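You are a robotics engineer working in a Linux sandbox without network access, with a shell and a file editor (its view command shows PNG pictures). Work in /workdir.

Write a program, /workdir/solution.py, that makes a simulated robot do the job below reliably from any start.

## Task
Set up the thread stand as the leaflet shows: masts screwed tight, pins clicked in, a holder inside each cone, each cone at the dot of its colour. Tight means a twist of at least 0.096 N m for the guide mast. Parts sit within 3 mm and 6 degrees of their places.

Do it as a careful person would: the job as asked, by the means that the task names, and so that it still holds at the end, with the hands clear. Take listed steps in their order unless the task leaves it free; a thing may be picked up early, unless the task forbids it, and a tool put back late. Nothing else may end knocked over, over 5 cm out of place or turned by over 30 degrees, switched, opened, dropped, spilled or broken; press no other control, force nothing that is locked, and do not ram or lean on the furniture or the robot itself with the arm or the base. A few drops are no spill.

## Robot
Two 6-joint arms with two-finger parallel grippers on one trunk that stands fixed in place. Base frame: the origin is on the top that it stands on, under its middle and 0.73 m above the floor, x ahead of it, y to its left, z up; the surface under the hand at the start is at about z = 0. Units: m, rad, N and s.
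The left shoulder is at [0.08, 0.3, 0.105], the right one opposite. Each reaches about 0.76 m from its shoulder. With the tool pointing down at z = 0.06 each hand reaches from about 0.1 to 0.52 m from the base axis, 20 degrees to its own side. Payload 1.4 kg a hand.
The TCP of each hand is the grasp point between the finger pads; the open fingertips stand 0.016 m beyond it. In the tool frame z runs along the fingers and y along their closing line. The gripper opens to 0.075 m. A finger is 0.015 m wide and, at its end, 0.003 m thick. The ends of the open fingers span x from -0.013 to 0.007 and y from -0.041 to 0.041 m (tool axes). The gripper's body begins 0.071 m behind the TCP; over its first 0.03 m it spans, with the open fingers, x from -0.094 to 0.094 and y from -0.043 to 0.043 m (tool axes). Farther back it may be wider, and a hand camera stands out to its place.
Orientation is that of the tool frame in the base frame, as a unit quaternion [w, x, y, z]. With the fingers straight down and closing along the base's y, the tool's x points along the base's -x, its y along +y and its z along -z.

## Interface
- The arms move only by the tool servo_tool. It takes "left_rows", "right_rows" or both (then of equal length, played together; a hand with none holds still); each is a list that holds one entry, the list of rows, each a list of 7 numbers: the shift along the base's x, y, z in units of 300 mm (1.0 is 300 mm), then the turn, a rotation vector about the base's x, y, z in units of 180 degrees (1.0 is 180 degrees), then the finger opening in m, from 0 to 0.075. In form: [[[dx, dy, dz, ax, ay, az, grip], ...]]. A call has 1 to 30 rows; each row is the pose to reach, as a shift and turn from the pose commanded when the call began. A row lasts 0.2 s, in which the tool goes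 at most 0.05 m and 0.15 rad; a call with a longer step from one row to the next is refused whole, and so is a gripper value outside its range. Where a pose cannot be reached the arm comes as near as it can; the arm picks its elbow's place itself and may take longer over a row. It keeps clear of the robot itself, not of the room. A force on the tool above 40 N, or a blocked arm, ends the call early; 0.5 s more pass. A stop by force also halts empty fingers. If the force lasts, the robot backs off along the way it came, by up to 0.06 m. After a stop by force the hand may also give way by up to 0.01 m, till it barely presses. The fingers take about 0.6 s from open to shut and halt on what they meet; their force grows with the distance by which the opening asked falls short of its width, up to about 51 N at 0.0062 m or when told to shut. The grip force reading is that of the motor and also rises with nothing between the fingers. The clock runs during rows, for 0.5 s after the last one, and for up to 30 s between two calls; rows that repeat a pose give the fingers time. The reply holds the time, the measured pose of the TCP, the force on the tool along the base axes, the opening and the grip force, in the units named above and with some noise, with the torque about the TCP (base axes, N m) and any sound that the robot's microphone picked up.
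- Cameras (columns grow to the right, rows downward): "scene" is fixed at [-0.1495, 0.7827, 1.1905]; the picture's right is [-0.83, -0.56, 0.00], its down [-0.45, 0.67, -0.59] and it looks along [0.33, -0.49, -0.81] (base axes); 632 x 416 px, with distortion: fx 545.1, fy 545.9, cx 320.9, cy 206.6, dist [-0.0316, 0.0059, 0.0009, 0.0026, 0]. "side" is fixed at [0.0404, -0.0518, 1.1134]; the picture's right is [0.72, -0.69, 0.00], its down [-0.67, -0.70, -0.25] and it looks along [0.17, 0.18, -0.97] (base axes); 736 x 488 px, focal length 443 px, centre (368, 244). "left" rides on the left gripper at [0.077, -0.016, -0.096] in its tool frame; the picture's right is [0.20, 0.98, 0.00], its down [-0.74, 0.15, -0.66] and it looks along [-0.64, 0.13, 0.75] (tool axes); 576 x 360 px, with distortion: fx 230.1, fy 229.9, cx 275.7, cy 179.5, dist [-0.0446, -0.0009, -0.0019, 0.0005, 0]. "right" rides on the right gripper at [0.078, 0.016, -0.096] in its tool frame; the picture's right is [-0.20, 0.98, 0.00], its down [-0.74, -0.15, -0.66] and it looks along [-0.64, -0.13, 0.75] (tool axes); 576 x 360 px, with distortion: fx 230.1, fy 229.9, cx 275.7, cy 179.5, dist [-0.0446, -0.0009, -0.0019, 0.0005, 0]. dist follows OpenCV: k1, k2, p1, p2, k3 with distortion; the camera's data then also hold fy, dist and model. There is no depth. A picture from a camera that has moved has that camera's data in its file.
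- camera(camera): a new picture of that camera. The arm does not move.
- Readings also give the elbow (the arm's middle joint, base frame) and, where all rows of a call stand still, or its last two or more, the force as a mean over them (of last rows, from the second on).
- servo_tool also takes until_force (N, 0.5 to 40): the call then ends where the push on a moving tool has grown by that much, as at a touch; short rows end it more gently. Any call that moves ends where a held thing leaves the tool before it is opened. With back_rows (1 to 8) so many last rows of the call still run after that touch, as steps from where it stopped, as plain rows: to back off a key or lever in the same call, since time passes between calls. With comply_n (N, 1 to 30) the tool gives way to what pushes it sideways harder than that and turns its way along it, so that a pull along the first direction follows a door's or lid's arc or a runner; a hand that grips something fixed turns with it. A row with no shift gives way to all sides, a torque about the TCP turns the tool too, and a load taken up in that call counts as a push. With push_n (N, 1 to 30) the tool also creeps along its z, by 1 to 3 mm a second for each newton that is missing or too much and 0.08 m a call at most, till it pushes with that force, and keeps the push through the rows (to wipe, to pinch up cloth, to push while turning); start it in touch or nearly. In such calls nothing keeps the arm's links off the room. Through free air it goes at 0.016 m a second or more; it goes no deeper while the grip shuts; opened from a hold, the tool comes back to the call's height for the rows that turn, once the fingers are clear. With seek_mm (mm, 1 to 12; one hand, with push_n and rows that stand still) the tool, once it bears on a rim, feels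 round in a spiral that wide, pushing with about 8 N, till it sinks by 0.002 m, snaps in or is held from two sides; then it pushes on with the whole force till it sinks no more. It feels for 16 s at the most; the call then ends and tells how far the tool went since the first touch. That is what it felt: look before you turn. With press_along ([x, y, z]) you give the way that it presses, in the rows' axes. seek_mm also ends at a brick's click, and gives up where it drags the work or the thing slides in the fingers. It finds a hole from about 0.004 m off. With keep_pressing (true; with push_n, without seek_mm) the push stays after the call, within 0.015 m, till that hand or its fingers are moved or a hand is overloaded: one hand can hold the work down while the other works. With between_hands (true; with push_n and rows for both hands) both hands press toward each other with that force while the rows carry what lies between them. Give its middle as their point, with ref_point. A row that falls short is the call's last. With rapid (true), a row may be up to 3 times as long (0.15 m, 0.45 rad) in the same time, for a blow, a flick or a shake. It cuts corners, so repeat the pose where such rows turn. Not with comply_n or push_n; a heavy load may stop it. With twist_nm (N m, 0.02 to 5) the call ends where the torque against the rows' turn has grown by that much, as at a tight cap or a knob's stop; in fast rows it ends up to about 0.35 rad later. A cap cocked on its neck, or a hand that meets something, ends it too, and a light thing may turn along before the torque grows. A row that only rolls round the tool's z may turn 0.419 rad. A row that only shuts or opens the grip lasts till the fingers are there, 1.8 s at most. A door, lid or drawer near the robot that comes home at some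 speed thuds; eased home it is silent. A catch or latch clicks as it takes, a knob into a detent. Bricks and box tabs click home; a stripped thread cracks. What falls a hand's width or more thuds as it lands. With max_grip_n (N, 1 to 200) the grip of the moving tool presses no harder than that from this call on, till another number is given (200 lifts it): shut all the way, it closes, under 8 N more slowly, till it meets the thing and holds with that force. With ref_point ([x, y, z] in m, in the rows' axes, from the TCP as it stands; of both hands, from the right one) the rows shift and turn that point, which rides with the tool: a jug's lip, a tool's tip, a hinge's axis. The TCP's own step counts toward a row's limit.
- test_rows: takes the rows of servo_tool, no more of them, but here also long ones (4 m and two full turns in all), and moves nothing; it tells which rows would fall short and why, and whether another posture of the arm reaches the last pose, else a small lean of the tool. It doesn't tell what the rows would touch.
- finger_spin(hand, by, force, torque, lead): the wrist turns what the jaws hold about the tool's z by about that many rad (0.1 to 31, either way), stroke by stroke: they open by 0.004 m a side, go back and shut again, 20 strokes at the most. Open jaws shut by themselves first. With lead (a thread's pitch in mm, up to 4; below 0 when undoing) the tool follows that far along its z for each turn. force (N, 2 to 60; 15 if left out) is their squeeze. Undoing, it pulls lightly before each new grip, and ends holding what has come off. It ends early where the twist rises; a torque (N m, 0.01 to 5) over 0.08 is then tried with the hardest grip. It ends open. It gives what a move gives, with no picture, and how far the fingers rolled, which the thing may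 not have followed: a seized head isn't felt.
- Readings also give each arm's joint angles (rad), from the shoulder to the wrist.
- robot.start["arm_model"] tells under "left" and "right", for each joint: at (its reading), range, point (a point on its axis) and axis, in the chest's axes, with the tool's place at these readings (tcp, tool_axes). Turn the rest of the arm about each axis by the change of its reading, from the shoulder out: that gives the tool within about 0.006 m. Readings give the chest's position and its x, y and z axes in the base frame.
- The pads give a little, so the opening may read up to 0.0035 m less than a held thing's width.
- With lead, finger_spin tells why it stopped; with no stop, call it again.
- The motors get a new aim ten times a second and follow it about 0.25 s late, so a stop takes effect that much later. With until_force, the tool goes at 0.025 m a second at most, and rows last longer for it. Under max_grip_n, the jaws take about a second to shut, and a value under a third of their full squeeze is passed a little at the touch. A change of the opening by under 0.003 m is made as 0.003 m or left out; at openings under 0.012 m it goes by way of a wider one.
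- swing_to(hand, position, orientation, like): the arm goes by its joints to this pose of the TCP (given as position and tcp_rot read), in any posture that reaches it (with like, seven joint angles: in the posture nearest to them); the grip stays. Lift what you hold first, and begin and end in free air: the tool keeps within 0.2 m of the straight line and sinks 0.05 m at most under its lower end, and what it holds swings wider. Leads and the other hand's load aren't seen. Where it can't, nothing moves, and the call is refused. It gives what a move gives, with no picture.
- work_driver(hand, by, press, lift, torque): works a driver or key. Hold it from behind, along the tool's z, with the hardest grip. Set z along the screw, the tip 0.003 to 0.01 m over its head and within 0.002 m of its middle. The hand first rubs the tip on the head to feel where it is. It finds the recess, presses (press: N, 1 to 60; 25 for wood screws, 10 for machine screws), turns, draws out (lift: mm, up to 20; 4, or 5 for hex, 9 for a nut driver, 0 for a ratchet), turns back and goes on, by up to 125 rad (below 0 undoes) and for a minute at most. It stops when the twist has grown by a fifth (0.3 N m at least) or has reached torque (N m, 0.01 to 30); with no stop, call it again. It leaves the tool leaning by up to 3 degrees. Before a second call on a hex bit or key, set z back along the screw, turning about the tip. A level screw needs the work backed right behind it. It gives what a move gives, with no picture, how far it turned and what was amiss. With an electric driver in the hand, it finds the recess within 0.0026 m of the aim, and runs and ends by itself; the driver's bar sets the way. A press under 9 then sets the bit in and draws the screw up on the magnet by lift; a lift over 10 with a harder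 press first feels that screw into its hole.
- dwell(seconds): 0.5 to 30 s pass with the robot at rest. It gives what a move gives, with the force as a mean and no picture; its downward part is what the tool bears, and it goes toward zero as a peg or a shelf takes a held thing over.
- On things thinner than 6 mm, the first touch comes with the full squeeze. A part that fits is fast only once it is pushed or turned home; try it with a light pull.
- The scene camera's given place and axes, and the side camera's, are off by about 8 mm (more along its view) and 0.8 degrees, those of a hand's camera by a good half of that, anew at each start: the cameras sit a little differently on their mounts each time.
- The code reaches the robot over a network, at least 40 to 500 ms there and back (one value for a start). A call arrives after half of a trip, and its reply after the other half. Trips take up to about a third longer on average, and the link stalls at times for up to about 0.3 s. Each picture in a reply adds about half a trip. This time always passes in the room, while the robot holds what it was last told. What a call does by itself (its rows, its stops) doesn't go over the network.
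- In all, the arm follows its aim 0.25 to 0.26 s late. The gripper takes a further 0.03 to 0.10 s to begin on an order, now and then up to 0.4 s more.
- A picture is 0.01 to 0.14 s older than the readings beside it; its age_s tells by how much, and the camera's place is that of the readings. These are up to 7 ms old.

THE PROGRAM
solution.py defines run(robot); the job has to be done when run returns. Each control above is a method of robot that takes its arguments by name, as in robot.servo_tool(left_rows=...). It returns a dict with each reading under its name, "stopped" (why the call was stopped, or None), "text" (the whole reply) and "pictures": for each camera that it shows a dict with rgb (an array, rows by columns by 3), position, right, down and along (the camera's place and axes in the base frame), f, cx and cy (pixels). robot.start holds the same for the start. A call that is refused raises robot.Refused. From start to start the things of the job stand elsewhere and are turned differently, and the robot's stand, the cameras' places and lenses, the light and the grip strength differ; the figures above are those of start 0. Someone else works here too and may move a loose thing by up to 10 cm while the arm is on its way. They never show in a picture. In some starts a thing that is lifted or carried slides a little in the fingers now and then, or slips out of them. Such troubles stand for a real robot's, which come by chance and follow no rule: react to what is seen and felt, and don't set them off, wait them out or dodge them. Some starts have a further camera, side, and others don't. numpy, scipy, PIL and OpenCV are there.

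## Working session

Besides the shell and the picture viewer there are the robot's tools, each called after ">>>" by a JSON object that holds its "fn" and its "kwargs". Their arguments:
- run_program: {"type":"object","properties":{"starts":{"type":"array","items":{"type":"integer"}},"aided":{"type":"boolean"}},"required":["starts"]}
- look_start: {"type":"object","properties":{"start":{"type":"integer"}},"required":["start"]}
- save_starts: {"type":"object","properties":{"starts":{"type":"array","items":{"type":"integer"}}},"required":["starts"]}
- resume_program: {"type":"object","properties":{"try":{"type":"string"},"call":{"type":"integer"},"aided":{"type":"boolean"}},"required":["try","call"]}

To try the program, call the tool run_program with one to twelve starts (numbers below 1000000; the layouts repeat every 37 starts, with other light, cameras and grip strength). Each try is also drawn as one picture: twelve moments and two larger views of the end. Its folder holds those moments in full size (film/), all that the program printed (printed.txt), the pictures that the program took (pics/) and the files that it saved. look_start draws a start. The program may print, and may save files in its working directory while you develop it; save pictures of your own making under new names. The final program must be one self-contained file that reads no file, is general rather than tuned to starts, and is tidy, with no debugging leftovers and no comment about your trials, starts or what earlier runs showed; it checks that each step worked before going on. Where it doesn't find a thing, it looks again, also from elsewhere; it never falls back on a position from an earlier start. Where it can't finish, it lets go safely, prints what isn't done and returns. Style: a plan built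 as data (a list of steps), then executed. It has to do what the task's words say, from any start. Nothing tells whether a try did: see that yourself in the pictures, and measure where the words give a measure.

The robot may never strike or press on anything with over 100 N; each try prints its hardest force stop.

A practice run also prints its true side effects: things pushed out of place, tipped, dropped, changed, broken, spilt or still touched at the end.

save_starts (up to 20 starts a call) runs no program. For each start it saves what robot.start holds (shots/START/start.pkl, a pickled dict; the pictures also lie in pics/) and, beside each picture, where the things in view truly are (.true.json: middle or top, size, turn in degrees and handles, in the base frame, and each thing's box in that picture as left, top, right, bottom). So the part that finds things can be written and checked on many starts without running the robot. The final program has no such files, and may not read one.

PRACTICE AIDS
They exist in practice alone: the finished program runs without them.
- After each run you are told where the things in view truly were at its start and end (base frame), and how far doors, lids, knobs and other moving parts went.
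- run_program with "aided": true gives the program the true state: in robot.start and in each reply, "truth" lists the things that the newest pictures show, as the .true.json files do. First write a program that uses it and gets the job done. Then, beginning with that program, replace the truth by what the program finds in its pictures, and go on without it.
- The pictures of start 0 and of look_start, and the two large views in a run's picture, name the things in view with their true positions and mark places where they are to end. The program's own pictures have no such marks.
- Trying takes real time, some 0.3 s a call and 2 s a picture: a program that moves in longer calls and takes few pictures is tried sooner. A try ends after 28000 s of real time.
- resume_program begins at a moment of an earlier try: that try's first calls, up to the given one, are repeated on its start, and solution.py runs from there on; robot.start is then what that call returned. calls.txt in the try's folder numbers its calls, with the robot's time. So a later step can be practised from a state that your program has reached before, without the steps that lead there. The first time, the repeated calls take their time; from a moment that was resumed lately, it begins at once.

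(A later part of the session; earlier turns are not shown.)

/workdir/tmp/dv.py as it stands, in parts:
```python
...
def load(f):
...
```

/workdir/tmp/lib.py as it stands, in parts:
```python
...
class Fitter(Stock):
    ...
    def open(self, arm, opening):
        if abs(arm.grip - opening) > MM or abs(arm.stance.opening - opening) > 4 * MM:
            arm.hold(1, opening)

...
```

```bash
cd /workdir; cat src/k_skills.py src/l_job.py; cat tmp/dev.py tmp/trace.py; cat build.sh tmp/lg.sh
```

```text
# ---------------------------------------------------------------- handling the parts

TIGHT = 0.13


class Fitter(Stock):
    """Picks parts up, seats them and fastens them."""

    def __init__(self, robot):
        super().__init__(robot)
        self.planner = Planner(self.world, self.finder)

    def open(self, arm, opening):
        if abs(arm.grip - opening) > MM or abs(arm.stance.opening - opening) > 4 * MM:
            arm.hold(1, opening)

    def close(self, arm, width, squeeze):
        arm.hold(2, 0, max_grip_n=squeeze)
        if not max(3 * MM, width - 6 * MM) < arm.stance.opening < width + 4 * MM:
            raise Trouble("the fingers did not close on the part")

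    def watch(self, arm, part, views):
        """Correct the pose of the part that the hand is going for."""
        views.append(self.look(arm))
        if not (part.seat and part.shape in FEET):
            self.finder.fit(views, part, 1.5 * MM)
            good, in_sight, _ = support(views[-1:], part.shape, part.colour, part.pose[None], 2)[:, 0]
            if in_sight > 60 and good < 0.2 * in_sight:
                part.sureness = 0
        if min(other.sureness for other in self.world.parts) == 0:
            raise Trouble("something is no longer where it was")

    def pick(self, arm, part, grip, views):
        handling = HANDLING[part.shape]
        self.open(arm, handling.opening)
        self.travel(arm, arm.solve(part.pose @ grip @ frame(handling.retreat)))
        self.watch(arm, part, views)
        arm.way_out = frame(handling.retreat)
        arm.glide(part.pose @ grip, 0.01)
        self.watch(arm, part, views)
        arm.settle(part.pose @ grip, 1.5 * MM, PAD, 3)
        in_hand = inverse(arm.tool) @ part.pose
        self.close(arm, 2 * part.shape.radius(carry(grip, PAD)[2]), handling.squeeze)
        arm.take(part, centred(part.shape, in_hand))
        arm.way_out = frame(arm.tool[2, :3] * (part.mouth + LIFT))
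        part.seat, part.mouth, part.fastened = None, 0, False
        self.withdraw(arm)

    def holding(self, arm, place, offsets):
        """The tool's poses that hold the part at these offsets from a place."""
        return moved(place.now(self.locator) @ inverse(arm.in_hand), offsets)

    def offset(self, arm, place):
        return (arm.tool @ arm.in_hand - place.now(self.locator))[:3, 3]

    def best_offset(self, arm, place, offsets, wanted):
        """Of the offsets from a place that are wanted most, a near one that leaves the arm room."""
        postures = arm.solve(self.holding(arm, place, offsets))
        gaps = np.where(arm.room(postures) > 0.03, self.room(arm).gaps(np.nan_to_num(postures))[:, 0], -1)
        return offsets[np.argmax(wanted + 300 * np.minimum(gaps, 6 * MM) - 3 * length(offsets - self.offset(arm, place)))]

    def touch_off(self, arm, seat):
        """Feel how far a rod sticks out of the fingers, on the plate beside its seat."""
        middle, above = seat.now(self.locator)[:3, 3], Z * (seat.mouth + LIFT)
        level = Z * (PLATE_TOP - middle[2])
        spots = circle(12) * (arm.held.shape.radius(0) + 9 * MM) + level + 6 * MM * Z
        spot = self.best_offset(arm, seat, spots, within(self.locator.plate, PLATE_HALF, middle + spots, -0.01)) * [1, 1, 0]
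        arm.glide(self.holding(arm, seat, spot + above))
        arm.glide(self.holding(arm, seat, spot + level - 6 * MM * Z), 0.008)
        arm.take(arm.held, arm.in_hand @ frame(Z * (level - self.offset(arm, seat))))
        arm.glide(self.holding(arm, seat, spot + above))
        arm.check_hold()

    def show_foot(self, arm, seat):
        """Hold a rod where its foot shows against a plain ground: a mast's over the mat, a pin's over the plate."""
        locator, foot = self.locator, FEET[arm.held.shape]
        offsets = lattice(span(0.042, 0.007), span(0.042, 0.007), [seat.mouth + LIFT])
        tools = self.holding(arm, seat, offsets)
        eyes = (tools @ locator.mount(arm.hand))[:, None, :3, 3]
        halo = np.concatenate([circle(8) * (foot.radius(0) + 3 * MM) + Z * z for z in (-4 * MM, 0, foot.height)])
        sights = carry(tools @ arm.in_hand, halo) - eyes
        ground = eyes + sights * (PLATE_TOP - eyes[..., 2:]) / sights[..., 2:]
        plain = within(locator.plate, PLATE_HALF, ground)
        if arm.held.shape is MAST:
            plain = ~plain
        else:
            plain &= length(ground[:, :, None] - carry(locator.plate, np.r_[HOLES, DOTS, STUDS])).min(2) > 8 * MM
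        arm.glide(self.holding(arm, seat, self.best_offset(arm, seat, offsets, 2 * plain.mean(1))))

    def regard(self, arm, seen, slide):
        """See how the part lies in the fingers: it may have turned, or slid by about slide. seen: what shows of it."""
        view, part = copy.copy(self.look(arm)), Part(seen, None, arm.held.colour)
        view.depth = view.depth_to_held
        along = arm.in_hand[:3, 0 if seen is BAR else 2]
        ways = np.r_[np.c_[[np.cross(Y, along), Y, along], np.zeros((3, 3))], np.c_[np.zeros((2, 3)), [Y, np.cross(Y, along)]]]

        def moves(steps):
            return arm.tool @ nudge(frame(PAD), steps @ ways) @ frame(-PAD) @ arm.in_hand

        steady, merit = best_pose([view], part, moves, np.array([1.2, 0.4, 0.3, 20, 12]) * MM, self.chance)
        slid, other_merit = best_pose([view], part, moves, np.array([2.5, 0.4, slide / MM, 50, 12]) * MM, self.chance)
        arm.take(arm.held, inverse(arm.tool) @ (slid if other_merit > 1.1 * merit + 2 else steady))

    def put(self, arm, place):
        """Bring the part that the hand holds down on a place, or into a seat."""
        part, handling = arm.held, HANDLING[arm.held.shape]
        costs = self.planner.costs(self.planner.room(arm, part), part.shape, place, inverse(arm.in_hand)[None], care=0.4)[0]
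        if np.isinf(costs.min()):
            raise Trouble(f"the {part.shape.name} cannot be set down as it is held")
        arm.take(part, arm.in_hand @ inverse(handling.spins[costs.argmin()]))
        above = Z * (place.mouth + LIFT)
        self.travel(arm, arm.solve(self.holding(arm, place, above)))
        arm.way_out = frame(arm.tool[2, :3] * above[2])
        if part.shape in FEET and place.on_plate:
            self.touch_off(arm, place)
            self.show_foot(arm, place)
            self.regard(arm, FEET[part.shape], 0.3 * MM)
            arm.glide(self.holding(arm, place, above))
        else:
            self.regard(arm, part.shape, 9 * MM)
        if place.mouth:
            self.peck(arm, place)
        else:
            self.lower(arm, place, 0 * Z)

    def lower(self, arm, place, aside):
        """Take the part down to a place, wiggling it if it sticks; tells whether it got there."""
        for attempt in range(3):
            wiggle = radial(np.array(2.5 * attempt)) * MM * (attempt > 0)
            arm.glide(self.holding(arm, place, aside + wiggle - 2 * MM * Z), 0.007, force=-3 * attempt * Z, point=arm.in_hand[:3, 3])
            arm.check_hold()
            if self.offset(arm, place)[2] < 2 * MM:
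                return True
        return False

    def peck(self, arm, seat):
        """Dab the part's foot where its seat most likely is, until it sinks in."""
        capture, grid = HANDLING[arm.held.shape].capture, lattice(span(6 * MM, MM / 4), span(6 * MM, MM / 4), [0])
        odds = (1 + (length(grid) ** 2 + (grid @ arm.tool[:3, 1]) ** 2) / (1.3 * capture) ** 2) ** -2
        side, stray, rims = int(np.sqrt(len(grid))), 0 * Z, [seat.mouth] * 2
        for _ in range(24):
            aim, rim = grid[cv2.GaussianBlur(odds.reshape(side, side), (0, 0), 3).argmax()], np.median(rims[-3:])
            levels = rim + np.array([9, 9, 5, 1, -2, -5.5]) * MM
            here = self.offset(arm, seat)
            way = np.r_[[here * [1, 1, 0] + stray + Z * max(here[2], levels[0])], aim + stray + np.outer(levels, Z)]
            arm.follow(arm.solve(self.holding(arm, seat, way)))
            arm.check_hold()
            here = self.offset(arm, seat)
            if here[2] < rim - 2 * MM and self.lower(arm, seat, (here + stray / 2) * [1, 1, 0]):
                return
            rims.append(min(max(here[2], seat.mouth - 2.5 * MM), seat.mouth + 5 * MM))
            stray = np.clip(stray - 0.4 * (here - aim) * [1, 1, 0], -3 * MM, 3 * MM)
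            odds *= 1 - 0.8 / (1 + (length((grid - here)[:, :2]) / capture) ** 6)
        raise Trouble(f"the {arm.held.shape.name} does not find its seat")

    def click(self, arm):
        """Press the pin that stands in its hole until it snaps in."""
        for force in (6, 10, 14, 18, 23, 28):
            pressed = arm.solve(moved(arm.tool, -2 * MM * Z))
            reply = arm.follow(pressed[None], 1, force=-force * Z, point=arm.in_hand[:3, 3])
            if "snap" in reply["text"] or "click" in reply["text"]:
                return
        raise Trouble("the pin does not click")

    def release(self, arm, place, sunk=0.0):
        part, handling = arm.held, HANDLING[arm.held.shape]
        arm.glide(arm.tool)
        part.pose = moved(place.now(self.locator), -sunk * Z if place.on_plate else self.offset(arm, place) * [1, 1, 0])
        if part.upright and not place.on_plate:
            part.pose = self.finder.rested(part.shape, part.middle, np.eye(4))
        part.mouth = place.mouth + sunk
        if place.on_plate:
            part.seat, part.local = place, inverse(self.locator.plate) @ part.pose
        arm.take(None, None)
        arm.hold(1, handling.opening)
        arm.way_out = frame(handling.retreat)
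        self.withdraw(arm)

    def screw(self, mast):
        """Turn the mast that stands on its stud, stroke by stroke, until it resists with more than TIGHT.

        The fingers slip on it before the thread can come to harm.
        """
        arm, grips, door = self.planner.screwing(mast)
        handling = HANDLING[MAST]

        def stroke(grips, **options):
            reply = arm.follow(arm.solve(mast.seat.now(self.locator) @ grips), rapid=True, **options)
            if reply["stopped"]:
                raise Trouble("the hand is stopped at the mast")
            return reply[arm.hand + "_moment"][2]

        self.open(arm, handling.opening)
        self.travel(arm, arm.solve(mast.seat.now(self.locator) @ grips[door] @ frame(handling.retreat)))
        self.look(arm)
        arm.way_out = frame(handling.retreat)
        arm.glide(mast.seat.now(self.locator) @ grips[door], 0.01)
        stroke(grips[door::-1])
        self.look(arm)
        idle, turned, resisted = stroke(grips), 0, 0
        while resisted < 2 and turned < 9:
            stroke(grips[::-1])
            self.close(arm, 2 * MAST.radius(0.09), 40 if turned < 5.6 else 200)
            torque = stroke(grips, force=-1.5 * Z, point=PAD) - idle
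            resisted = resisted + 1 if torque > TIGHT else 0
            turned += (len(grips) - 1) / 36
            arm.glide(arm.tool)
            arm.hold(1, handling.opening)
        stroke(grips[door:][::-1])
        self.withdraw(arm)
        self.locator.loosen_plate(MM, 0.005)
        if resisted < 2:
            raise Trouble("the mast does not get tight")
        mast.local, mast.fastened = moved(mast.seat.pose, -FASTENING_TRAVEL * Z), True


def centred(shape, in_hand):
    """The pose that a part takes between the fingers when they close on it."""
    axis = in_hand[:3, 2]
    facing = in_hand[:3, 1] * np.sign(in_hand[1, 1]) if shape is BAR else unit(Y - axis * axis[1])
    in_hand = nudge(frame(PAD), np.r_[0 * Z, np.cross(facing, Y)]) @ frame(-PAD) @ in_hand
    return moved(in_hand, -Y * in_hand[1, 3])


# ---------------------------------------------------------------- the job

ATTEMPTS = 6


class Job(Fitter):
    def __init__(self, robot):
        super().__init__(robot)
        self.order = {}

    def seat(self, shape, rank):
        """Seats are filled from the far side toward the supply, so that the near ones can serve for handing over."""
        if shape not in self.order:
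            supply = np.mean([part.middle for part in self.parts(shape)] or [0 * Z], 0)
            self.order[shape] = sorted(SEATS[shape], key=lambda seat: -length(seat.now(self.locator)[:3, 3] - supply))
        return self.order[shape][rank]

    def in_place(self, shape, seat):
        return any(part.seat is seat and part.fastened and part.sureness for part in self.parts(shape))

    def borne(self, shape, seat):
        """Whether what a part goes on is in its place."""
        if shape is BAR:
            return all(self.in_place(MAST, stud) for stud in SEATS[MAST])
        under = {HOLDER: PIN, CONE: HOLDER}.get(shape)
        return not under or self.in_place(under, SEATS[under][SEATS[shape].index(seat)])

    def choose(self, shape, seat, attempt):
        colour = self.eyes.dot_colours[SEATS[CONE].index(seat)] if shape is CONE else None
        parts = [part for part in self.parts(shape, colour) if not part.fastened or part.seat is seat]
        begun = [part for part in parts if part.seat is seat or any(arm.held is part for arm in self.arms.values())]
        if not parts:
            raise Trouble(f"no {shape.name} for this seat is found")
        parts.sort(key=lambda part: (not part.seat, length(part.middle - seat.now(self.locator)[:3, 3])))
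        return (begun or parts[attempt // 2 % len(parts):])[0]

    def bring(self, part, seat):
        """Take a part to its seat, by way of other places if need be. Gives the arm that holds it there."""
        for arm in self.arms.values():
            if arm.held is part:
                self.put(arm, seat)
                return arm
        for _ in range(4):
            leg, views = self.planner.first_leg(part, seat), []
            if not part.mouth:
                views = self.inspect(part, [leg.arm])
                if not views:
                    raise Trouble(f"the {part.shape.name} is no longer where it was")
                leg = self.planner.first_leg(part, seat)
            self.pick(leg.arm, part, leg.grip, views)
            self.put(leg.arm, leg.place)
            if leg.place is seat:
                return leg.arm
            self.release(leg.arm, leg.place)
        raise Trouble(f"the {part.shape.name} gets no nearer to its seat")

    def install(self, attempt, shape, rank):
        seat = self.seat(shape, rank)
        if self.in_place(shape, seat):
            return
        if not self.borne(shape, seat):
            raise Trouble(f"what the {shape.name} goes on is not in its place")
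        part = self.choose(shape, seat, attempt)
        if not (shape is MAST and part.seat is seat):
            arm = self.bring(part, seat)
            if shape is PIN:
                self.click(arm)
            self.release(arm, seat, FASTENING_TRAVEL * (shape is PIN))
            if shape not in FEET:
                self.confirm(arm, part)
        if shape is MAST:
            self.screw(part)
        part.fastened = True

    def confirm(self, arm, part):
        """See that a part stands in its seat now that the hand has let go."""
        if not self.refind(part, [self.look(arm)]) and not self.inspect(part, [arm]):
            raise Trouble(f"the {part.shape.name} is not in its seat")

    def recover(self):
        """Get the hands out of tight places, and bring what is known up to date."""
        for arm in self.arms.values():
            if arm.held and not arm.has_hold():
                part = arm.held
                arm.take(None, None)
                self.lose(part)
            if not arm.held and arm.stance.opening < 0.028:
                arm.hold(1, 0.04)
            self.withdraw(arm)
        if not any(arm.held for arm in self.arms.values()):
            self.take_stock()

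    def find_things(self, attempt):
        self.survey()

    def clear_hands(self, attempt):
        for arm in self.arms.values():
            self.park(arm)

    def carry_out(self, step):
        for attempt in range(ATTEMPTS):
            try:
                if self.world.mat_known:
                    self.recover()
                step.action(self, attempt, *step.details)
                return True
            except Trouble as trouble:
                print(f"{step.words}: {trouble}")
        return False


@dataclass
class Step:
    words: str
    action: object
    details: tuple = ()


PLAN = [Step("find the base plate and the parts", Job.find_things),
        *(Step(f"{words} ({rank + 1} of {len(SEATS[shape])})", Job.install, (shape, rank))
          for shape, words in ((MAST, "screw a mast tight"), (PIN, "click a pin in"), (HOLDER, "put a holder on its pin"),
                               (CONE, "put a cone at its dot"), (BAR, "put the guide bar on the masts"))
          for rank in range(len(SEATS[shape]))),
        Step("take the hands clear", Job.clear_hands)]


def run(robot):
    job = Job(robot)
    undone = [step.words for step in PLAN if not job.carry_out(step)]
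    print("Not done: " + "; ".join(undone) if undone else "The thread stand is set up.")
import pickle,time,sys
np.set_printoptions(precision=1,suppress=True,linewidth=200)
rad=np.radians
import builtins
def log(*a):
    with open('log.txt','a') as f: builtins.print(*a,file=f)
NV=[0]
_look=Scout.look
def look(s,arm):
    t=time.process_time(); d=s.locator.doubt(arm.hand,arm.stance); n=len(s.views); v=_look(s,arm); lo=s.locator
    pickle.dump(dict(raw=v.raw.astype(np.uint8),depth=v.depth.astype(np.float16),focal=v.focal,centre=v.centre,dist=v.dist,pose=v.pose,tool=v.pose@inverse(lo.mount(arm.hand)),hand=arm.hand,plate=lo.plate,mat=lo.mat,white=s.eyes.whites.get(arm.hand),opening=arm.stance.opening,t=arm.reply['t'],ok=v in s.views,dots=s.eyes.dot_colours,stance=dict(arm.stance.__dict__),parts=[(p.shape.name,p.pose,p.colour) for p in s.world.parts],held=arm.held and (arm.held.shape.name,arm.in_hand,arm.held.colour)),open(f'v{NV[0]:03d}.pkl','wb'))
    log(f'  v{NV[0]} {arm.hand[0]} t{arm.reply["t"]:.0f} eye',np.round(v.eye*1000).astype(int),f'doubt {d*1000:.0f}>{lo.doubt(arm.hand,arm.stance)*1000:.1f} plate {v.plate_met}/{v.plate_seen} mat {v.mat_met}/{v.mat_seen}','' if v in s.views else 'UNPOSED'); NV[0]+=1
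    return v
Scout.look=look
def words(r): return [l for l in r['text'].split('\n') if l and not l.startswith(('t:','left_','right_','chest')) and 'joints allow' not in l and 'stops so far' not in l]
_read=Arm.read
def read(s,r):
    w=words(r) if r is not s.robot.start else 0
    if w or r['stopped']: log('    !',s.hand[0],r['t'],r['stopped'],w)
    return _read(s,r)
Arm.read=read

# ---- tracing and checkpoints
import os,traceback
def mm(v): return np.round(np.asarray(v)*1000,1)
def pstr(p): return f'{p.shape.name}{mm(p.foot)} ax{np.round(p.axis*100)}'+('' if p.colour is None else f' hue{np.degrees(np.angle(p.colour)):.0f}')+f' s{p.sureness:.2f}'
class Counted:
    def __init__(s,robot): s.r=robot; s.n=0; s.start=robot.start; s.Refused=robot.Refused; s.t=0
    def __getattr__(s,name):
        f=getattr(s.r,name)
        def g(**k):
            s.n+=1; r=f(**k); s.t=r.get('t',s.t); return r
        return g
IDS={sh.name:sh for sh in(MAST,PIN,HOLDER,CONE,BAR,RACK)}; IDS.update({f'{sh.name}{i}':p for sh in SEATS for i,p in enumerate(SEATS[sh])}); IDS.update({f.name:f for f in FEET.values()}); RIDS={id(v):k for k,v in IDS.items()}
def save(job,name,extra):
    class P(pickle.Pickler):
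        def persistent_id(s,o):
            if isinstance(o,Counted): return 'robot'
            if isinstance(o,View): return ('view',{k:(v.astype(np.uint8) if k=='raw' else v.astype(np.float16) if k=='depth' else v) for k,v in o.__dict__.items() if k in('raw','depth','focal','centre','dist','pose')},o.raw[0,0]/o.rgb[0,0]+2/o.rgb[0,0]-2)
            if isinstance(o,type) and o.__name__ in CLS: return ('cls',o.__name__)
            return RIDS.get(id(o))
    with open(name,'wb') as f: P(f).dump((job,extra))
CLS=[k for k,v in list(globals().items()) if isinstance(v,type) and v.__module__==View.__module__]
def restore(name,robot):
    class U(pickle.Unpickler):
        def persistent_load(s,k):
            if k=='robot': return robot
            if isinstance(k,tuple) and k[0]=='cls': return globals()[k[1]]
            if isinstance(k,tuple):
                v=View.__new__(View); v.__dict__.update(k[1]); v.raw=v.raw.astype(np.float32); v.depth=v.depth.astype(np.float32); v.balance(k[2]); return v
            return IDS[k]
    return U(open(name,'rb')).load()
RB=[None]
def wrap(cls,name,before=None,after=None):
    f=getattr(cls,name)
    def g(s,*a,**k):
        if before: log(f'  [{RB[0].n} t{RB[0].t:.0f}] {name}',before(s,*a,**k))
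        t=time.process_time(); r=f(s,*a,**k)
        if after: log(f'    {name} ->',after(s,r,*a,**k),f'({time.process_time()-t:.1f}s)')
        return r
    setattr(cls,name,g)
def lean(g): return round(float(np.degrees(np.arctan2(-g[2,0],-g[2,2]))))
def tw(a,b):
    d=twist(a,b); return f'{mm(d[:3])} {np.round(np.degrees(d[3:]),1)}'
def hstr(arm): 
    h=arm.in_hand; ax=h[:3,0 if arm.held.shape is BAR else 2]
    return f'foot{mm(h[:3,3])} ax{np.round(ax*100,1)} w{arm.stance.opening*1000:.1f}'
exec(open('/workdir/tmp/trace.py').read())
CFG=eval(open('/workdir/tmp/cfg.txt').read())
def run(robot):
    robot=RB[0]=Counted(robot); first=0; t0=time.time()
    if CFG.get('resume'):
        job,(first,robot.n,NV[0])=restore('/workdir/runs/'+CFG['resume'],robot)
    else: job=Job(robot)
    undone=[]
    def pr(*a): log('!!!',*a); builtins.print(f't{robot.t:.0f}',*a)
    globals()['print']=pr
    for i,step in list(enumerate(PLAN))[first:CFG.get('last',99)]:
        log(f'== {i} {step.words} call {robot.n} t{robot.t:.0f} real {time.time()-t0:.0f} cpu {time.process_time():.0f}')
        if i and CFG.get('save',1): save(job,f'ck{i:02d}_{robot.n}.pkl',(i,robot.n,NV[0]))
        try: ok=job.carry_out(step)
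        except Exception: pr(traceback.format_exc()[-900:]); return
        if not ok:
            undone.append(step.words)
            if CFG.get('halt',1): break
        if i==0:
            for p in job.world.parts: log('   part',pstr(p))
    log(f'== end call {robot.n} t{robot.t:.0f} real {time.time()-t0:.0f}')
    for p in job.world.parts: log('   part',pstr(p))
    pr('undone',undone,'calls',robot.n,'real',round(time.time()-t0))
wrap(Stock,'add',lambda s,p:pstr(p)); wrap(Stock,'lose',lambda s,p:pstr(p))
wrap(Stock,'inspect',lambda s,p,*a:pstr(p),lambda s,r,p,*a:f'{len(r)} {pstr(p)}')
wrap(Stock,'refind',None,lambda s,r,p,*a:f'{r} {pstr(p)}')
wrap(Planner,'first_leg',None,lambda s,r,p,g:f'{r.arm.hand} lean {lean(r.grip)} at {mm(carry(r.grip,PAD))} to {mm(r.place.now(s.locator)[:3,3])} {"goal" if r.place is g else "stop"}')
wrap(Fitter,'watch',None,lambda s,r,a,p,v:pstr(p))
wrap(Fitter,'pick',lambda s,a,p,*r:a.hand+' '+pstr(p),lambda s,r,a,*x:hstr(a))
wrap(Fitter,'close',None,lambda s,r,a,w,q:f'w {a.stance.opening*1000:.1f} of {w*1000:.1f}')
wrap(Arm,'settle',None,lambda s,r,*a:f'{r*1000:.1f}')
wrap(Fitter,'regard',lambda s,a,*x:hstr(a),lambda s,r,a,*x:hstr(a))
wrap(Fitter,'put',lambda s,a,p:a.hand,lambda s,r,a,p:f'off {mm(s.offset(a,p))} {tw(p.now(s.locator),a.tool@a.in_hand)[-22:]}')
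wrap(Fitter,'touch_off',None,lambda s,r,a,p:hstr(a))
wrap(Fitter,'click',None,lambda s,r,a:f'foot {mm((a.tool@a.in_hand)[:3,3])}')
wrap(Fitter,'release',lambda s,a,p,*r:f'off {mm(s.offset(a,p))}')
wrap(Fitter,'screw',lambda s,m:'')
wrap(Planner,'screwing',None,lambda s,r,m:f'{r[0].hand} lean {lean(r[1][0])} n {len(r[1])} door {r[2]}')
_follow=Arm.follow
def follow(s,path,*a,**k):
    r=_follow(s,path,*a,**k); who=sys._getframe(1).f_code.co_name; who2=sys._getframe(2).f_code.co_name
    if who in('peck','click') or who2=='lower' and who=='glide': log(f'      {who} foot',mm(carry(inverse(s.locator.plate),(s.tool@s.in_hand)[:3,3])),'aim',mm(carry(inverse(s.locator.plate),(s.tool_at(path[-1])@s.in_hand)[:3,3])),'F',r[s.hand+'_ft_force'])
    if who=='stroke': log(f'      stroke w{s.stance.opening*1000:.1f} M',np.round(np.array(r[s.hand+'_moment'])*100),'miss',tw(s.tool_at(path[-1]),s.tool))
    return r
Arm.follow=follow
#!/bin/bash
# usage: build.sh [extra dev file]
cd /workdir; cat src/[a-z]_*.py > tmp/lib.py; cat tmp/lib.py "$@" | sed -e :a -e '/^\n*$/{$d;N;ba' -e '}' > solution.py
#!/bin/bash
# lg.sh RUN from to [grep -v pattern]: part of a log
awk -v a="== $2 " -v b="== $3 " 'index($0,a)==1{p=1} index($0,b)==1{p=0} p' /workdir/runs/$1*/log.txt | grep -v "^   part" | grep -Ev "${4:-NOTHING}" | sed -E 's/ +/ /g; s/\[ /[/g; s/ \([0-9.]+s\)//; s/ ax\[-?0\. -?0\. 100\.\]//' | cut -c1-150
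```

```bash
cd /workdir; tmp/lg.sh 031_start13 8 12 '^  v[0-9]' | head -150
```

```text
== 8 put a holder on its pin (1 of 5) call 384 t868 real 1069 cpu 53
 first_leg -> left lean -10 at [0. -0. 20.] to [285.7 232. 27. ] goal
 [384 t868] inspect holder[271.2 -159.8 9. ] s0.69
 refind -> True holder[271. -159.9 9. ] s0.69
 inspect -> 1 holder[271. -159.9 9. ] s1.00
 first_leg -> left lean -10 at [0. -0. 20.] to [285.6 232.3 27. ] goal
 [389 t887] pick left holder[271. -159.9 9. ] s1.00
 watch -> holder[270.1 -159.1 9. ] s1.00
 watch -> holder[270.1 -159.1 9. ] s1.00
 settle -> 1.2
 close -> w 23.9 of 20.3
 pick -> foot[-6.1 0. 21.6] ax[18.9 -0. -98.2] w23.9
 [398 t902] put left
 [399 t908] regard foot[-6.1 0. 21.6] ax[18.9 -0. -98.2] w23.9
 regard -> foot[-8.8 -0.2 22.8] ax[21.4 1.3 -97.7] w23.9
 peck foot [-12.9 138. 51.5] aim [-11.9 136. 50.5] F [0.1, -0.5, 5.2]
 glide foot [-19.5 145.4 2.8] aim [-12.9 138. -2. ] F [0.4, -1.9, 10.2]
 glide foot [-19.8 145.1 2.4] aim [-13.7 138.6 -2. ] F [-1.0, -3.4, 13.4]
 glide foot [-19.9 144.7 2.3] aim [-12.6 137.1 -2. ] F [-1.0, -1.6, 16.2]
 peck foot [-14.1 133. 48. ] aim [-11.3 134.7 50.5] F [0.6, 0.6, 3.9]
 glide foot [-3.8 152.9 37.6] aim [-13.9 132.5 -2. ] F [0.2, -5.7, 29.4]
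 glide foot [-2.8 153.3 36.9] aim [-14.7 133.2 -2. ] F [-1.2, -5.3, 32.3]
 glide foot [-2.3 153.7 36.4] aim [-13.6 131.6 -2. ] F [-3.3, -3.1, 31.8]
 peck foot [-14.7 135.5 45.6] aim [-10.3 135.7 48. ] F [0.9, 0.1, 3.1]
 glide foot [-19. 141.2 4.3] aim [-14. 135.6 -2. ] F [-0.1, -0.7, 10.0]
 glide foot [-19. 141.6 3.8] aim [-14.8 136.2 -2. ] F [1.1, -3.8, 14.0]
 glide foot [-19.2 141.3 3.6] aim [-13.8 134.6 -2. ] F [0.1, -1.0, 16.2]
 peck foot [-13.4 135.5 44.8] aim [-8.8 135.7 48. ] F [0.5, 1.4, 3.4]
 glide foot [-17.5 142.1 4.3] aim [-12.1 135.6 -2. ] F [0.0, -2.2, 9.4]
 glide foot [-18.5 140.4 3.9] aim [-12.9 136.2 -2. ] F [1.4, -0.8, 13.3]
 glide foot [-18. 141.6 3.8] aim [-11.9 134.6 -2. ] F [-1.8, -1.5, 16.3]
 peck foot [-11.9 135.7 44.9] aim [-7.9 135.9 48. ] F [-0.7, 0.1, 2.4]
 glide foot [-15.4 142.2 4.4] aim [-10.4 135.8 -2. ] F [0.0, -0.2, 8.7]
 glide foot [-15.5 141.8 3.7] aim [-11.2 136.4 -2. ] F [0.5, -2.6, 14.4]
 glide foot [-16.3 140.7 3.4] aim [-10.1 134.9 -2. ] F [0.6, 1.2, 15.3]
 peck foot [-8. 137.3 44.8] aim [-7.4 137.4 48. ] F [-0.7, 0.1, 2.2]
 glide foot [-10.2 142.7 4.3] aim [-6.5 137.4 -2. ] F [0.1, -2.2, 10.5]
 glide foot [-10.7 142.1 3.7] aim [-7.3 138. -2. ] F [0.2, -1.2, 12.3]
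 glide foot [-10.9 141.7 3.5] aim [-6.2 136.4 -2. ] F [-2.0, -0.4, 15.0]
 peck foot [-9.3 143.6 59.1] aim [-8.9 133.9 48. ] F [3.1, -3.1, 13.5]
 peck foot [-9.5 138.2 58.7] aim [-9.5 130.7 48. ] F [3.0, -3.5, 14.9]
 peck foot [-13.4 132.9 58. ] aim [-10.1 130.7 53.2] F [1.4, -2.3, 10.3]
 peck foot [-11.4 133.2 57.3] aim [-8.6 131.5 53.2] F [1.6, -3.9, 10.4]
 peck foot [-9.8 133.9 57.9] aim [-8.2 133.2 52.5] F [-0.2, -2.1, 10.7]
 peck foot [-10.1 143.8 59.6] aim [-9.9 138.3 52.4] F [1.4, -3.9, 12.0]
 peck foot [-13.1 140.3 59.5] aim [-10.6 137. 52.4] F [2.1, -2.8, 12.5]
 peck foot [-12.8 135.3 59.1] aim [-9.4 133.5 54. ] F [1.9, -3.0, 10.4]
 peck foot [-10.3 136.3 58.3] aim [-8.4 134.4 54. ] F [1.3, -3.7, 11.5]
 peck foot [-12. 129.6 56.5] aim [-9.1 127.7 53.6] F [2.2, -3.0, 9.8]
 glide foot [-16.7 122.1 -2.7] aim [-10.9 128.5 -2. ] F [-1.9, -4.1, 8.6]
 put -> off [-4.6 -14. -2.7] -2.7] [-1.5 1.3 -0.1]
 [435 t972] release off [-4.6 -14. -2.7]
 refind -> False holder[285.7 232.3 27. ] s1.00
 [439 t976] inspect holder[285.7 232.3 27. ] s1.00
 refind -> False holder[285.8 232.3 27. ] s1.00
 refind -> False holder[285.8 232.3 27. ] s1.00
 refind -> False holder[285.8 232.1 27. ] s1.00
 [445 t988] lose holder[285.8 232.1 27. ] s1.00
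 inspect -> 0 holder[285.8 232.1 27. ] s1.00
!!! put a holder on its pin (1 of 5): the holder is not in its seat
 [445 t988] add holder[278.6 215.1 27. ] s0.74
 first_leg -> left lean -10 at [0. 0. 20.] to [285.8 232.1 27. ] goal
 [445 t988] inspect holder[278.6 215.1 27. ] s0.74
 refind -> True holder[278.9 215.7 27. ] s0.74
 inspect -> 1 holder[278.9 215.7 27. ] s1.00
 first_leg -> left lean -10 at [0. 0. 20.] to [285.8 232.2 27. ] goal
 [447 t992] pick left holder[278.9 215.7 27. ] s1.00
 watch -> holder[278.9 215.7 27. ] s1.00
 watch -> holder[278.9 215.7 27. ] s1.00
 settle -> 2.2
 close -> w 22.9 of 20.3
 pick -> foot[-4.4 0. 23.4] ax[17. 0. -98.5] w22.9
 [456 t1006] put left
 [457 t1009] regard foot[-4.4 0. 23.4] ax[17. 0. -98.5] w22.9
 regard -> foot[-5.1 -0.5 22. ] ax[21.2 3.1 -97.7] w22.9
 peck foot [-9.7 140. 56.7] aim [-11.9 136. 50.5] F [-0.6, -2.0, 8.3]
 peck foot [-14.2 135.5 56.3] aim [-12.8 134.4 50.5] F [1.3, -1.9, 8.5]
 peck foot [-12.7 136.6 56.2] aim [-11.6 134.8 50.8] F [1.5, -2.7, 9.7]
 peck foot [-12.6 135.7 56.6] aim [-10.7 133.4 50.8] F [0.5, -0.7, 7.6]
 peck foot [-12.3 133.6 56.2] aim [-9.9 132.4 50.8] F [0.3, -0.7, 8.8]
 peck foot [-9.3 137.3 55.9] aim [-8.6 134.6 50.7] F [0.7, -2.4, 8.5]
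 peck foot [-10.4 133.1 56. ] aim [-8.9 132.7 50.7] F [1.7, -1.9, 8.7]
 peck foot [-10. 139.7 56. ] aim [-11. 137.4 50.5] F [1.6, -3.3, 9.9]
 peck foot [-13.9 138.5 56.3] aim [-12.4 137.2 50.5] F [2.1, -2.3, 9.2]
 peck foot [-10. 135.3 56.1] aim [-9.5 134.1 50.5] F [2.4, -2.4, 9.5]
 peck foot [-11. 138.9 56.4] aim [-10.9 136.6 50.6] F [0.2, -4.0, 9.9]
 peck foot [-14.2 130.6 56. ] aim [-12.3 129.2 50.8] F [3.0, -1.9, 8.4]
 peck foot [-10.5 144.8 57.1] aim [-11.8 140.2 50.6] F [0.0, -2.2, 8.3]
 peck foot [-13.9 140. 56.5] aim [-13. 138.7 50.9] F [2.6, -2.2, 10.6]
 peck foot [-12.8 130.6 56. ] aim [-10.6 127.8 51. ] F [1.3, -1.9, 9.3]
 peck foot [-15.5 135.7 55.8] aim [-14.1 130.9 51. ] F [1.9, -2.5, 10.6]
 peck foot [-11.2 129.1 55.5] aim [-8.5 126.9 50.5] F [2.7, -3.1, 9.9]
 peck foot [-5.5 136.9 56.3] aim [-6.1 131.3 50.3] F [0.8, -3.3, 10.1]
 peck foot [-9.7 132.5 55.8] aim [-7.1 130.7 50.3] F [0.9, -2.0, 9.8]
 peck foot [-9.6 144.7 56.8] aim [-10.7 139.5 50.3] F [0.9, -3.0, 10.0]
 peck foot [-17. 133.6 55.3] aim [-14.4 130. 50.8] F [1.9, -3.3, 11.1]
 peck foot [-10.3 145.3 56.5] aim [-10.9 139. 50.3] F [1.3, -3.3, 11.0]
 peck foot [-14. 142.4 56.4] aim [-11.7 139. 51. ] F [2.2, -1.6, 11.1]
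 peck foot [-12.6 135.7 55.7] aim [-9.8 133.5 50.9] F [3.2, -3.3, 10.9]
!!! put a holder on its pin (1 of 5): the holder does not find its seat
 [483 t1060] put left
 [484 t1062] regard foot[-5.1 -0.5 22. ] ax[21.2 3.1 -97.7] w22.9
 regard -> foot[-5.3 -0.5 21.9] ax[21.6 3.5 -97.6] w22.9
 peck foot [-10.5 141.1 56.5] aim [-11.9 136. 50.5] F [0.7, -2.6, 8.5]
 peck foot [-14.1 137. 55.9] aim [-12.4 134. 50.5] F [2.2, -4.0, 11.5]
 peck foot [-13.6 136.8 55.9] aim [-11.3 133.3 50.5] F [2.7, -5.4, 10.9]
 peck foot [-11.7 136.3 56.1] aim [-10.3 132.4 50.4] F [0.6, -3.5, 10.6]
 peck foot [-13. 134.7 56. ] aim [-10.5 131. 50.4] F [3.5, -3.3, 10.1]
 peck foot [-8.9 138. 56. ] aim [-9. 130.9 50.5] F [1.8, -2.4, 10.8]
 peck foot [-11.7 135.6 55.9] aim [-9.6 131. 50.5] F [2.2, -2.6, 10.6]
 peck foot [-13.6 132.4 55.7] aim [-9.5 130. 50.5] F [1.4, -1.7, 10.5]
 peck foot [-8.7 132.9 55.6] aim [-7.9 130.4 50.4] F [2.6, -5.6, 11.4]
 peck foot [-11.8 140.2 56.2] aim [-10.2 136.3 50.2] F [1.5, -2.9, 10.9]
 peck foot [-13.2 133.1 55.5] aim [-9.5 130. 50.2] F [2.1, -2.4, 11.3]
 peck foot [-6.8 138.5 55.7] aim [-7.1 132.2 50.1] F [2.1, -4.2, 11.2]
 peck foot [-12. 135.7 56.2] aim [-8.2 132.2 50.2] F [-0.6, -0.2, 9.8]
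 peck foot [-12.1 133.1 55.2] aim [-8.3 129.7 50.2] F [2.3, -3.0, 11.2]
 peck foot [-8.1 137.6 55.5] aim [-6.2 132.4 50.2] F [2.4, -3.7, 12.6]
 peck foot [-12.5 140.4 56.4] aim [-9.1 135.4 50. ] F [1.6, -0.6, 11.7]
 peck foot [-10.2 136.3 55.4] aim [-6.5 131.9 50. ] F [2.9, -3.0, 12.4]
 peck foot [-10.6 130.8 54.7] aim [-8.1 126.9 50. ] F [3.3, -3.9, 11.4]
 peck foot [-12.2 143.4 56.2] aim [-12.3 136.5 49.9] F [0.8, -4.0, 10.6]
 peck foot [-16.1 140.5 56. ] aim [-13.4 136.5 49.9] F [1.4, -2.8, 11.3]
 peck foot [-16.5 136.2 55.2] aim [-13.8 131.8 50.5] F [3.2, -3.5, 12.3]
 peck foot [-9.3 142.1 55.9] aim [-9.3 135.2 50.5] F [1.2, -3.4, 11.8]
 peck foot [-12. 138.1 55.5] aim [-10.2 135.2 50.4] F [1.8, -3.3, 11.4]
 peck foot [-10.3 135.3 55.3] aim [-7.6 131.5 50. ] F [1.4, -3.2, 11.9]
!!! put a holder on its pin (1 of 5): the holder does not find its seat
 [510 t1114] put left
 [511 t1115] regard foot[-5.3 -0.5 21.9] ax[21.6 3.5 -97.6] w22.9
 regard -> foot[-5.3 -0.6 21.9] ax[21.2 3.8 -97.7] w22.9
 peck foot [-11. 140.7 55.8] aim [-11.9 136. 50.5] F [2.0, -2.6, 11.5]
 peck foot [-13.7 137.7 55.6] aim [-12.2 134.1 50.5] F [2.5, -2.6, 11.9]
 peck foot [-12.9 135.9 55.4] aim [-11.3 132.9 50.3] F [2.5, -2.3, 11.4]
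 peck foot [-12. 136.9 55.8] aim [-10.1 132.8 50.1] F [0.2, -3.7, 11.5]
 peck foot [-12.9 134. 55.4] aim [-9.9 131.2 50.1] F [1.1, -1.9, 10.5]
 peck foot [-8.5 135.8 55.4] aim [-8.4 132.1 49.9] F [0.9, -4.4, 12.5]
 peck foot [-13.4 134.3 55.5] aim [-9.5 131.2 49.9] F [2.2, -2.6, 11.5]
 peck foot [-9. 135.8 55.3] aim [-8.1 131.2 49.9] F [2.3, -4.6, 12.8]
 peck foot [-12.4 133.9 55.6] aim [-9. 130.4 49.9] F [1.7, -2.4, 10.8]
 peck foot [-10.4 139.1 46. ] aim [-8.2 135.2 50. ] F [0.2, -0.6, 3.1]
 glide foot [-11.3 137.1 1.3] aim [-9.2 137.6 -2. ] F [0.7, -2.4, 9.7]
 put -> off [0.6 1.1 1.3] 1.3] [0. 0.6 -0.2]
 [523 t1138] release off [0.6 1.1 1.3]
 refind -> True holder[285.8 232.2 26.3] ax[1. -1. 100.] s1.00
== 9 put a holder on its pin (2 of 5) call 527 t1141 real 1565 cpu 59
 first_leg -> right lean 30 at [0. 0. 20.] to [287. 164.2 27. ] goal
 [527 t1141] inspect holder[333.6 -169.6 9. ] s0.62
 refind -> True holder[334.2 -170.6 9. ] s0.62
 inspect -> 1 holder[334.2 -170.6 9. ] s1.00
```

View /workdir/start0/pics/000_scene.png

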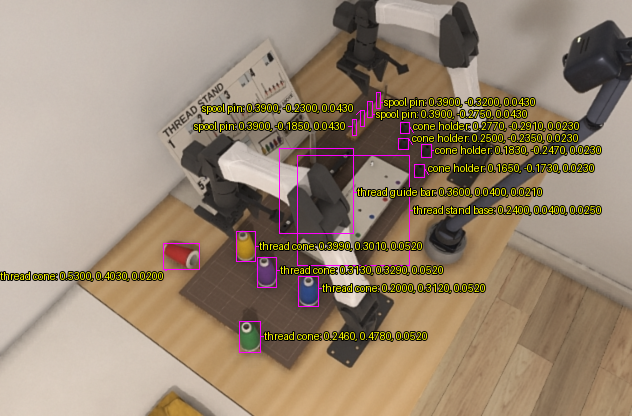

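```bash
cd /workdir; tmp/lg.sh 031_start25 18 19 | head -70; python3 -c "
import json;d=json.load(open('shots/25/pics/000_side.true.json')) if __import__('os').path.exists('shots/25/pics/000_side.true.json') else json.load(open('shots/25/pics/000_scene.true.json'));print(str(d)[:1800])"; cat tmp/sv.py
```

```text
== 18 put the guide bar on the masts (1 of 1) call 595 t1230 real 1573 cpu 66
 first_leg -> left lean -24 at [2. 0. 8.6] to [337.3 144.1 162. ] goal
 [595 t1230] inspect guide bar[415.8 141.5 16.3] s0.84
 v119 l t1234 eye [263 153 243] doubt 1>1.1 plate 119/135 mat 219/253 
 v120 l t1238 eye [353 -9 239] doubt 1>1.7 plate 0/12 mat 206/222 
 refind -> True guide bar[416.1 141.6 16.2] s0.84
 inspect -> 2 guide bar[416.1 141.6 16.2] s1.00
 first_leg -> left lean -24 at [2. 0. 8.6] to [337.3 144.1 162. ] goal
 [599 t1238] pick left guide bar[416.1 141.6 16.2] s1.00
 v121 l t1243 eye [437 118 166] doubt 1>2.0 plate 13/72 mat 62/62 
 watch -> guide bar[415.5 141.5 17.1] s1.00
 v122 l t1245 eye [434 106 146] doubt 2>1.9 plate 16/51 mat 51/52 
 watch -> guide bar[415.3 141.1 17.3] s1.00
 settle -> 1.1
 close -> w 15.4 of 16.0
 pick -> foot[-3.2 0. 10.5] ax[-91.3 -0. -40.9] w15.4
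 [607 t1248] put left
 [608 t1252] regard foot[-3.2 0. 10.5] ax[-91.3 -0. -40.9] w15.4
 v123 l t1252 eye [359 110 316] doubt 1>1.7 plate 42/48 mat 212/216 
 regard -> foot[4.3 0.7 18.5] ax[-88.6 -1.9 -46.4] w15.4
 peck foot [43.8 2.6 152.2] aim [42. 0. 144.5] F [4.1, -1.6, 5.4]
 peck foot [41.1 -0.4 149.2] aim [41.3 -1.1 144.5] F [4.2, -0.2, 5.4]
 peck foot [41.5 1.6 148.8] aim [42.1 -0.6 144.5] F [3.6, -1.8, 5.3]
 peck foot [42.4 -1.3 147. ] aim [42.8 -1.9 143.7] F [3.9, 1.3, 5.6]
 glide foot [43. -3.9 146.9] aim [42.4 -2. 133. ] F [1.8, 3.3, 12.0]
 glide foot [43.4 -2.9 145.8] aim [41.6 -1.4 133. ] F [2.2, 1.7, 13.5]
 glide foot [43.3 -2.8 145.4] aim [42.8 -2.9 133. ] F [-1.5, 3.3, 15.1]
 peck foot [44.2 -0.8 147.3] aim [43.2 -0.8 143.3] F [3.8, 1.2, 2.8]
 peck foot [43. -0.6 146.9] aim [42.4 -0.1 142. ] F [4.2, -0.2, 3.8]
 peck foot [41.7 -1.2 147.3] aim [42.1 0.8 142. ] F [2.8, 0.5, 3.5]
 peck foot [42.1 0.5 146.9] aim [42.4 2. 142. ] F [4.3, 0.2, 3.2]
 peck foot [41. -4.5 146.7] aim [41.6 -2.3 142. ] F [5.0, 1.1, 4.3]
 peck foot [41.5 6.6 146.2] aim [41.7 4.7 142. ] F [2.7, 1.3, 4.2]
 peck foot [41.9 1.6 146.9] aim [41.6 3.4 142. ] F [4.7, 2.3, 4.3]
 peck foot [44.2 -4.4 147. ] aim [42.9 -2.5 142. ] F [4.7, 1.7, 3.6]
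 peck foot [41.2 -0.9 146.9] aim [39.5 -0.8 142. ] F [2.3, -0.8, 3.7]
 peck foot [40. 3.2 146.7] aim [40.4 4.5 142. ] F [3.7, -0.6, 4.8]
 peck foot [42. -4.4 146.8] aim [41.9 -2. 142. ] F [3.2, 1.4, 4.8]
 peck foot [39.1 2.5 146.6] aim [38.9 2. 142. ] F [3.4, -0.7, 4.1]
 peck foot [39.8 -2.9 146.8] aim [39.6 -1.6 142. ] F [4.4, 1.3, 3.9]
 peck foot [42.3 6.7 146.2] aim [41.9 5. 142. ] F [3.5, -0.5, 4.6]
 peck foot [42.4 1.6 146.5] aim [41.8 3.7 142. ] F [4.1, 1.2, 4.1]
 peck foot [38.7 -1.2 146.7] aim [38.8 0.7 142. ] F [4.7, 1.5, 3.5]
 peck foot [42.6 7.9 145.5] aim [42. 5.2 142. ] F [4.2, 0.3, 5.1]
 glide foot [42.4 7.1 145.3] aim [42.5 8.5 133. ] F [1.2, 1.9, 11.8]
 glide foot [41.7 8.1 139.1] aim [41.7 9.1 133. ] F [2.0, 1.6, 11.3]
 glide foot [41.6 8.3 138.6] aim [42.8 7.6 133. ] F [-1.5, 2.2, 12.0]
 peck foot [43.5 -1.6 150.1] aim [41.8 3.7 142. ] F [4.5, 0.8, 4.1]
 peck foot [42.2 8.8 141.9] aim [41.2 5.9 142. ] F [5.3, -0.4, 1.2]
 glide foot [42.5 9. 140. ] aim [41.7 9.7 133. ] F [3.5, -1.4, 4.9]
 glide foot [42.2 9.6 139.4] aim [40.9 10.3 133. ] F [0.6, -1.1, 9.9]
 glide foot [42.3 9.3 138.6] aim [42. 8.8 133. ] F [0.0, 0.7, 14.1]
 peck foot [41.2 6.4 142.4] aim [41.2 4. 142. ] F [4.0, 2.9, 3.9]
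 glide foot [41.1 6.7 140.3] aim [40.8 6.4 133. ] F [3.4, 3.1, 5.4]
 glide foot [41.2 7.1 139.3] aim [39.9 7. 133. ] F [1.8, 2.2, 10.8]
 glide foot [41.2 7.4 138.8] aim [41.1 5.4 133. ] F [-0.4, 4.0, 12.3]
!!! put the guide bar on the masts (1 of 1): the guide bar does not find its seat
 [646 t1314] put left
 [647 t1315] regard foot[4.3 0.7 18.5] ax[-88.6 -1.9 -46.4] w15.4
 v124 l t1315 eye [359 128 325] doubt 2>1.7 plate 50/61 mat 211/218 
 regard -> foot[3. 0.6 20.6] ax[-87.9 0.5 -47.6] w15.4
 peck foot [41.9 -4.1 147.1] aim [42. -0. 144.5] F [3.9, 1.6, 3.0]
 glide foot [42.5 -7.3 144.5] aim [41.9 -4.1 133. ] F [3.8, 2.8, 5.7]
 glide foot [42.5 -6.7 143.3] aim [41.1 -3.6 133. ] F [-1.7, 0.0, 7.6]
 glide foot [42.3 -6.5 143. ] aim [42.2 -5.1 133. ] F [-0.9, 1.7, 11.4]
 peck foot [43.4 1.8 147.7] aim [42. 1.7 144.5] F [4.6, -0.7, 4.4]
 glide foot [43.5 -1.6 144.3] aim [43.5 2.7 133. ] F [2.6, 1.6, 10.6]
 glide foot [43.3 -1.2 143.4] aim [42.6 3.2 133. ] F [1.2, 2.4, 14.0]
 glide foot [43.3 -1.2 143. ] aim [43.8 1.7 133. ] F [-2.2, 3.4, 14.6]
 peck foot [41.2 -0.3 145.7] aim [41.5 0.7 142.2] F [3.8, 0.6, 3.9]
{'time_s': 0.0, 'things': [{'name': 'thread stand base', 'centre': [0.29, 0.14, 0.025], 'size': [0.36, 0.12, 0.032], 'yaw': -90.0, 'tilt': 0, 'foot_top_z': [0.009, 0.041], 'box': [338, 245, 438, 308]}, {'name': 'cone holder', 'centre': [0.169, -0.124, 0.014], 'size': [0.026, 0.026, 0.028], 'yaw': 179.0, 'tilt': 0, 'foot_top_z': [0.0, 0.028], 'box': [462, 256, 470, 266]}, {'name': 'thread cone', 'centre': [0.474, 0.416, 0.052], 'size': [0.048, 0.048, 0.085], 'yaw': -116.0, 'tilt': 0, 'foot_top_z': [0.009, 0.094], 'box': [285, 265, 299, 292]}, {'name': 'cone holder', 'centre': [0.204, -0.186, 0.023], 'size': [0.026, 0.026, 0.028], 'yaw': 176.0, 'tilt': 0, 'foot_top_z':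 [0.009, 0.037], 'box': [466, 242, 473, 252]}, {'name': 'thread cone', 'centre': [0.219, 0.516, 0.052], 'size': [0.048, 0.048, 0.085], 'yaw': -41.0, 'tilt': 0, 'foot_top_z': [0.009, 0.094], 'box': [310, 316, 325, 345]}, {'name': 'cone holder', 'centre': [0.254, -0.209, 0.023], 'size': [0.026, 0.026, 0.028], 'yaw': 176.0, 'tilt': 0, 'foot_top_z': [0.009, 0.037], 'box': [460, 234, 467, 244]}, {'name': 'thread cone', 'centre': [0.256, 0.422, 0.052], 'size': [0.048, 0.048, 0.085], 'yaw': 15.0, 'tilt': 0, 'foot_top_z': [0.009, 0.094], 'box': [325, 297, 340, 324]}, {'name': 'cone holder', 'centre': [0.352, -0.107, 0.023], 'size': [0.026, 0.026, 0.028], 'yaw': -103.0, 'tilt': 0, 'foot_top_z': [0.009, 0.037], 'box': [421, 234, 428, 244]}, {'name': 'thread cone', 'centre': [0.417, 0.559, 0.052], 'size': [0.048, 0.048, 0.085], 'yaw': -50.0, 'tilt': 0, 'foot_top_z': [0.009, 0.094], 'box': [260, 292, 275, 320]}, {'name': 'cone holder', 'centre': [0.316, -0.244, 0.023], 'size': [0.026, 0.026, 0.028], 'yaw': 173.0, 'tilt': 0, 'foot_top_z': [0.009, 0.037], 'box': [453, 224, 460, 234]}, {'name': 'thread cone', 'centre': [0.
# show views with the believed parts: sv.py RUN cols scale idx[:x,y,z,w,h]...
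from dv import *
run,cols,sc=sys.argv[1],int(sys.argv[2]),float(sys.argv[3]); SH={s.name:s for s in(MAST,PIN,HOLDER,CONE,BAR,RACK)}
ims=[]
for a in sys.argv[4:]:
    i,*c=a.split(':'); v=load(glob.glob(f'/workdir/runs/{run}*/v{int(i):03d}.pkl')[0]); pts=[]
    P=[(SH[n],T) for n,T,_ in v.parts]; held=None
    if v.held: held=(SH[v.held[0]],v.tool@v.held[1]); P=[p for p in P if not(p[0] is held[0] and length((p[1]-held[1])[:3,3])<.012)]
    def out(s,T): p,pc,_=s.outline(carry(inverse(T),v.eye)[None]); return carry(T,p[0][length(pc[0])>0])
    pts=[np.concatenate([out(*p) for p in P]+[np.zeros((0,3))]),out(*held) if held else [],carry(v.plate,np.concatenate([STUDS+Z*.014,HOLES]))]
    pts=[p[(p-v.eye)@v.pose[:3,2]>0.01] if len(p) else p for p in pts]
    if c and c[0][0]=='n': pts=[]; c=[c[0][1:]] if c[0][1:] else []
    if c:
        c=[float(x) for x in c[0].split(',')]; cen=np.array(c[:3])/1000 if len(c)==5 else c[:2]; im=crop(v,cen,c[-2],c[-1],sc,pts)
    else: im=crop(v,(288,180),576,360,sc,pts)
    cv2.putText(im,i,(4,16),0,.55,(255,255,0),2); ims.append(im)
sheet(ims,cols)
```

```bash
cd /workdir/tmp; python3 sv.py 031_start25 2 1.4 121 122 123 124
```

```text
(no output)
```

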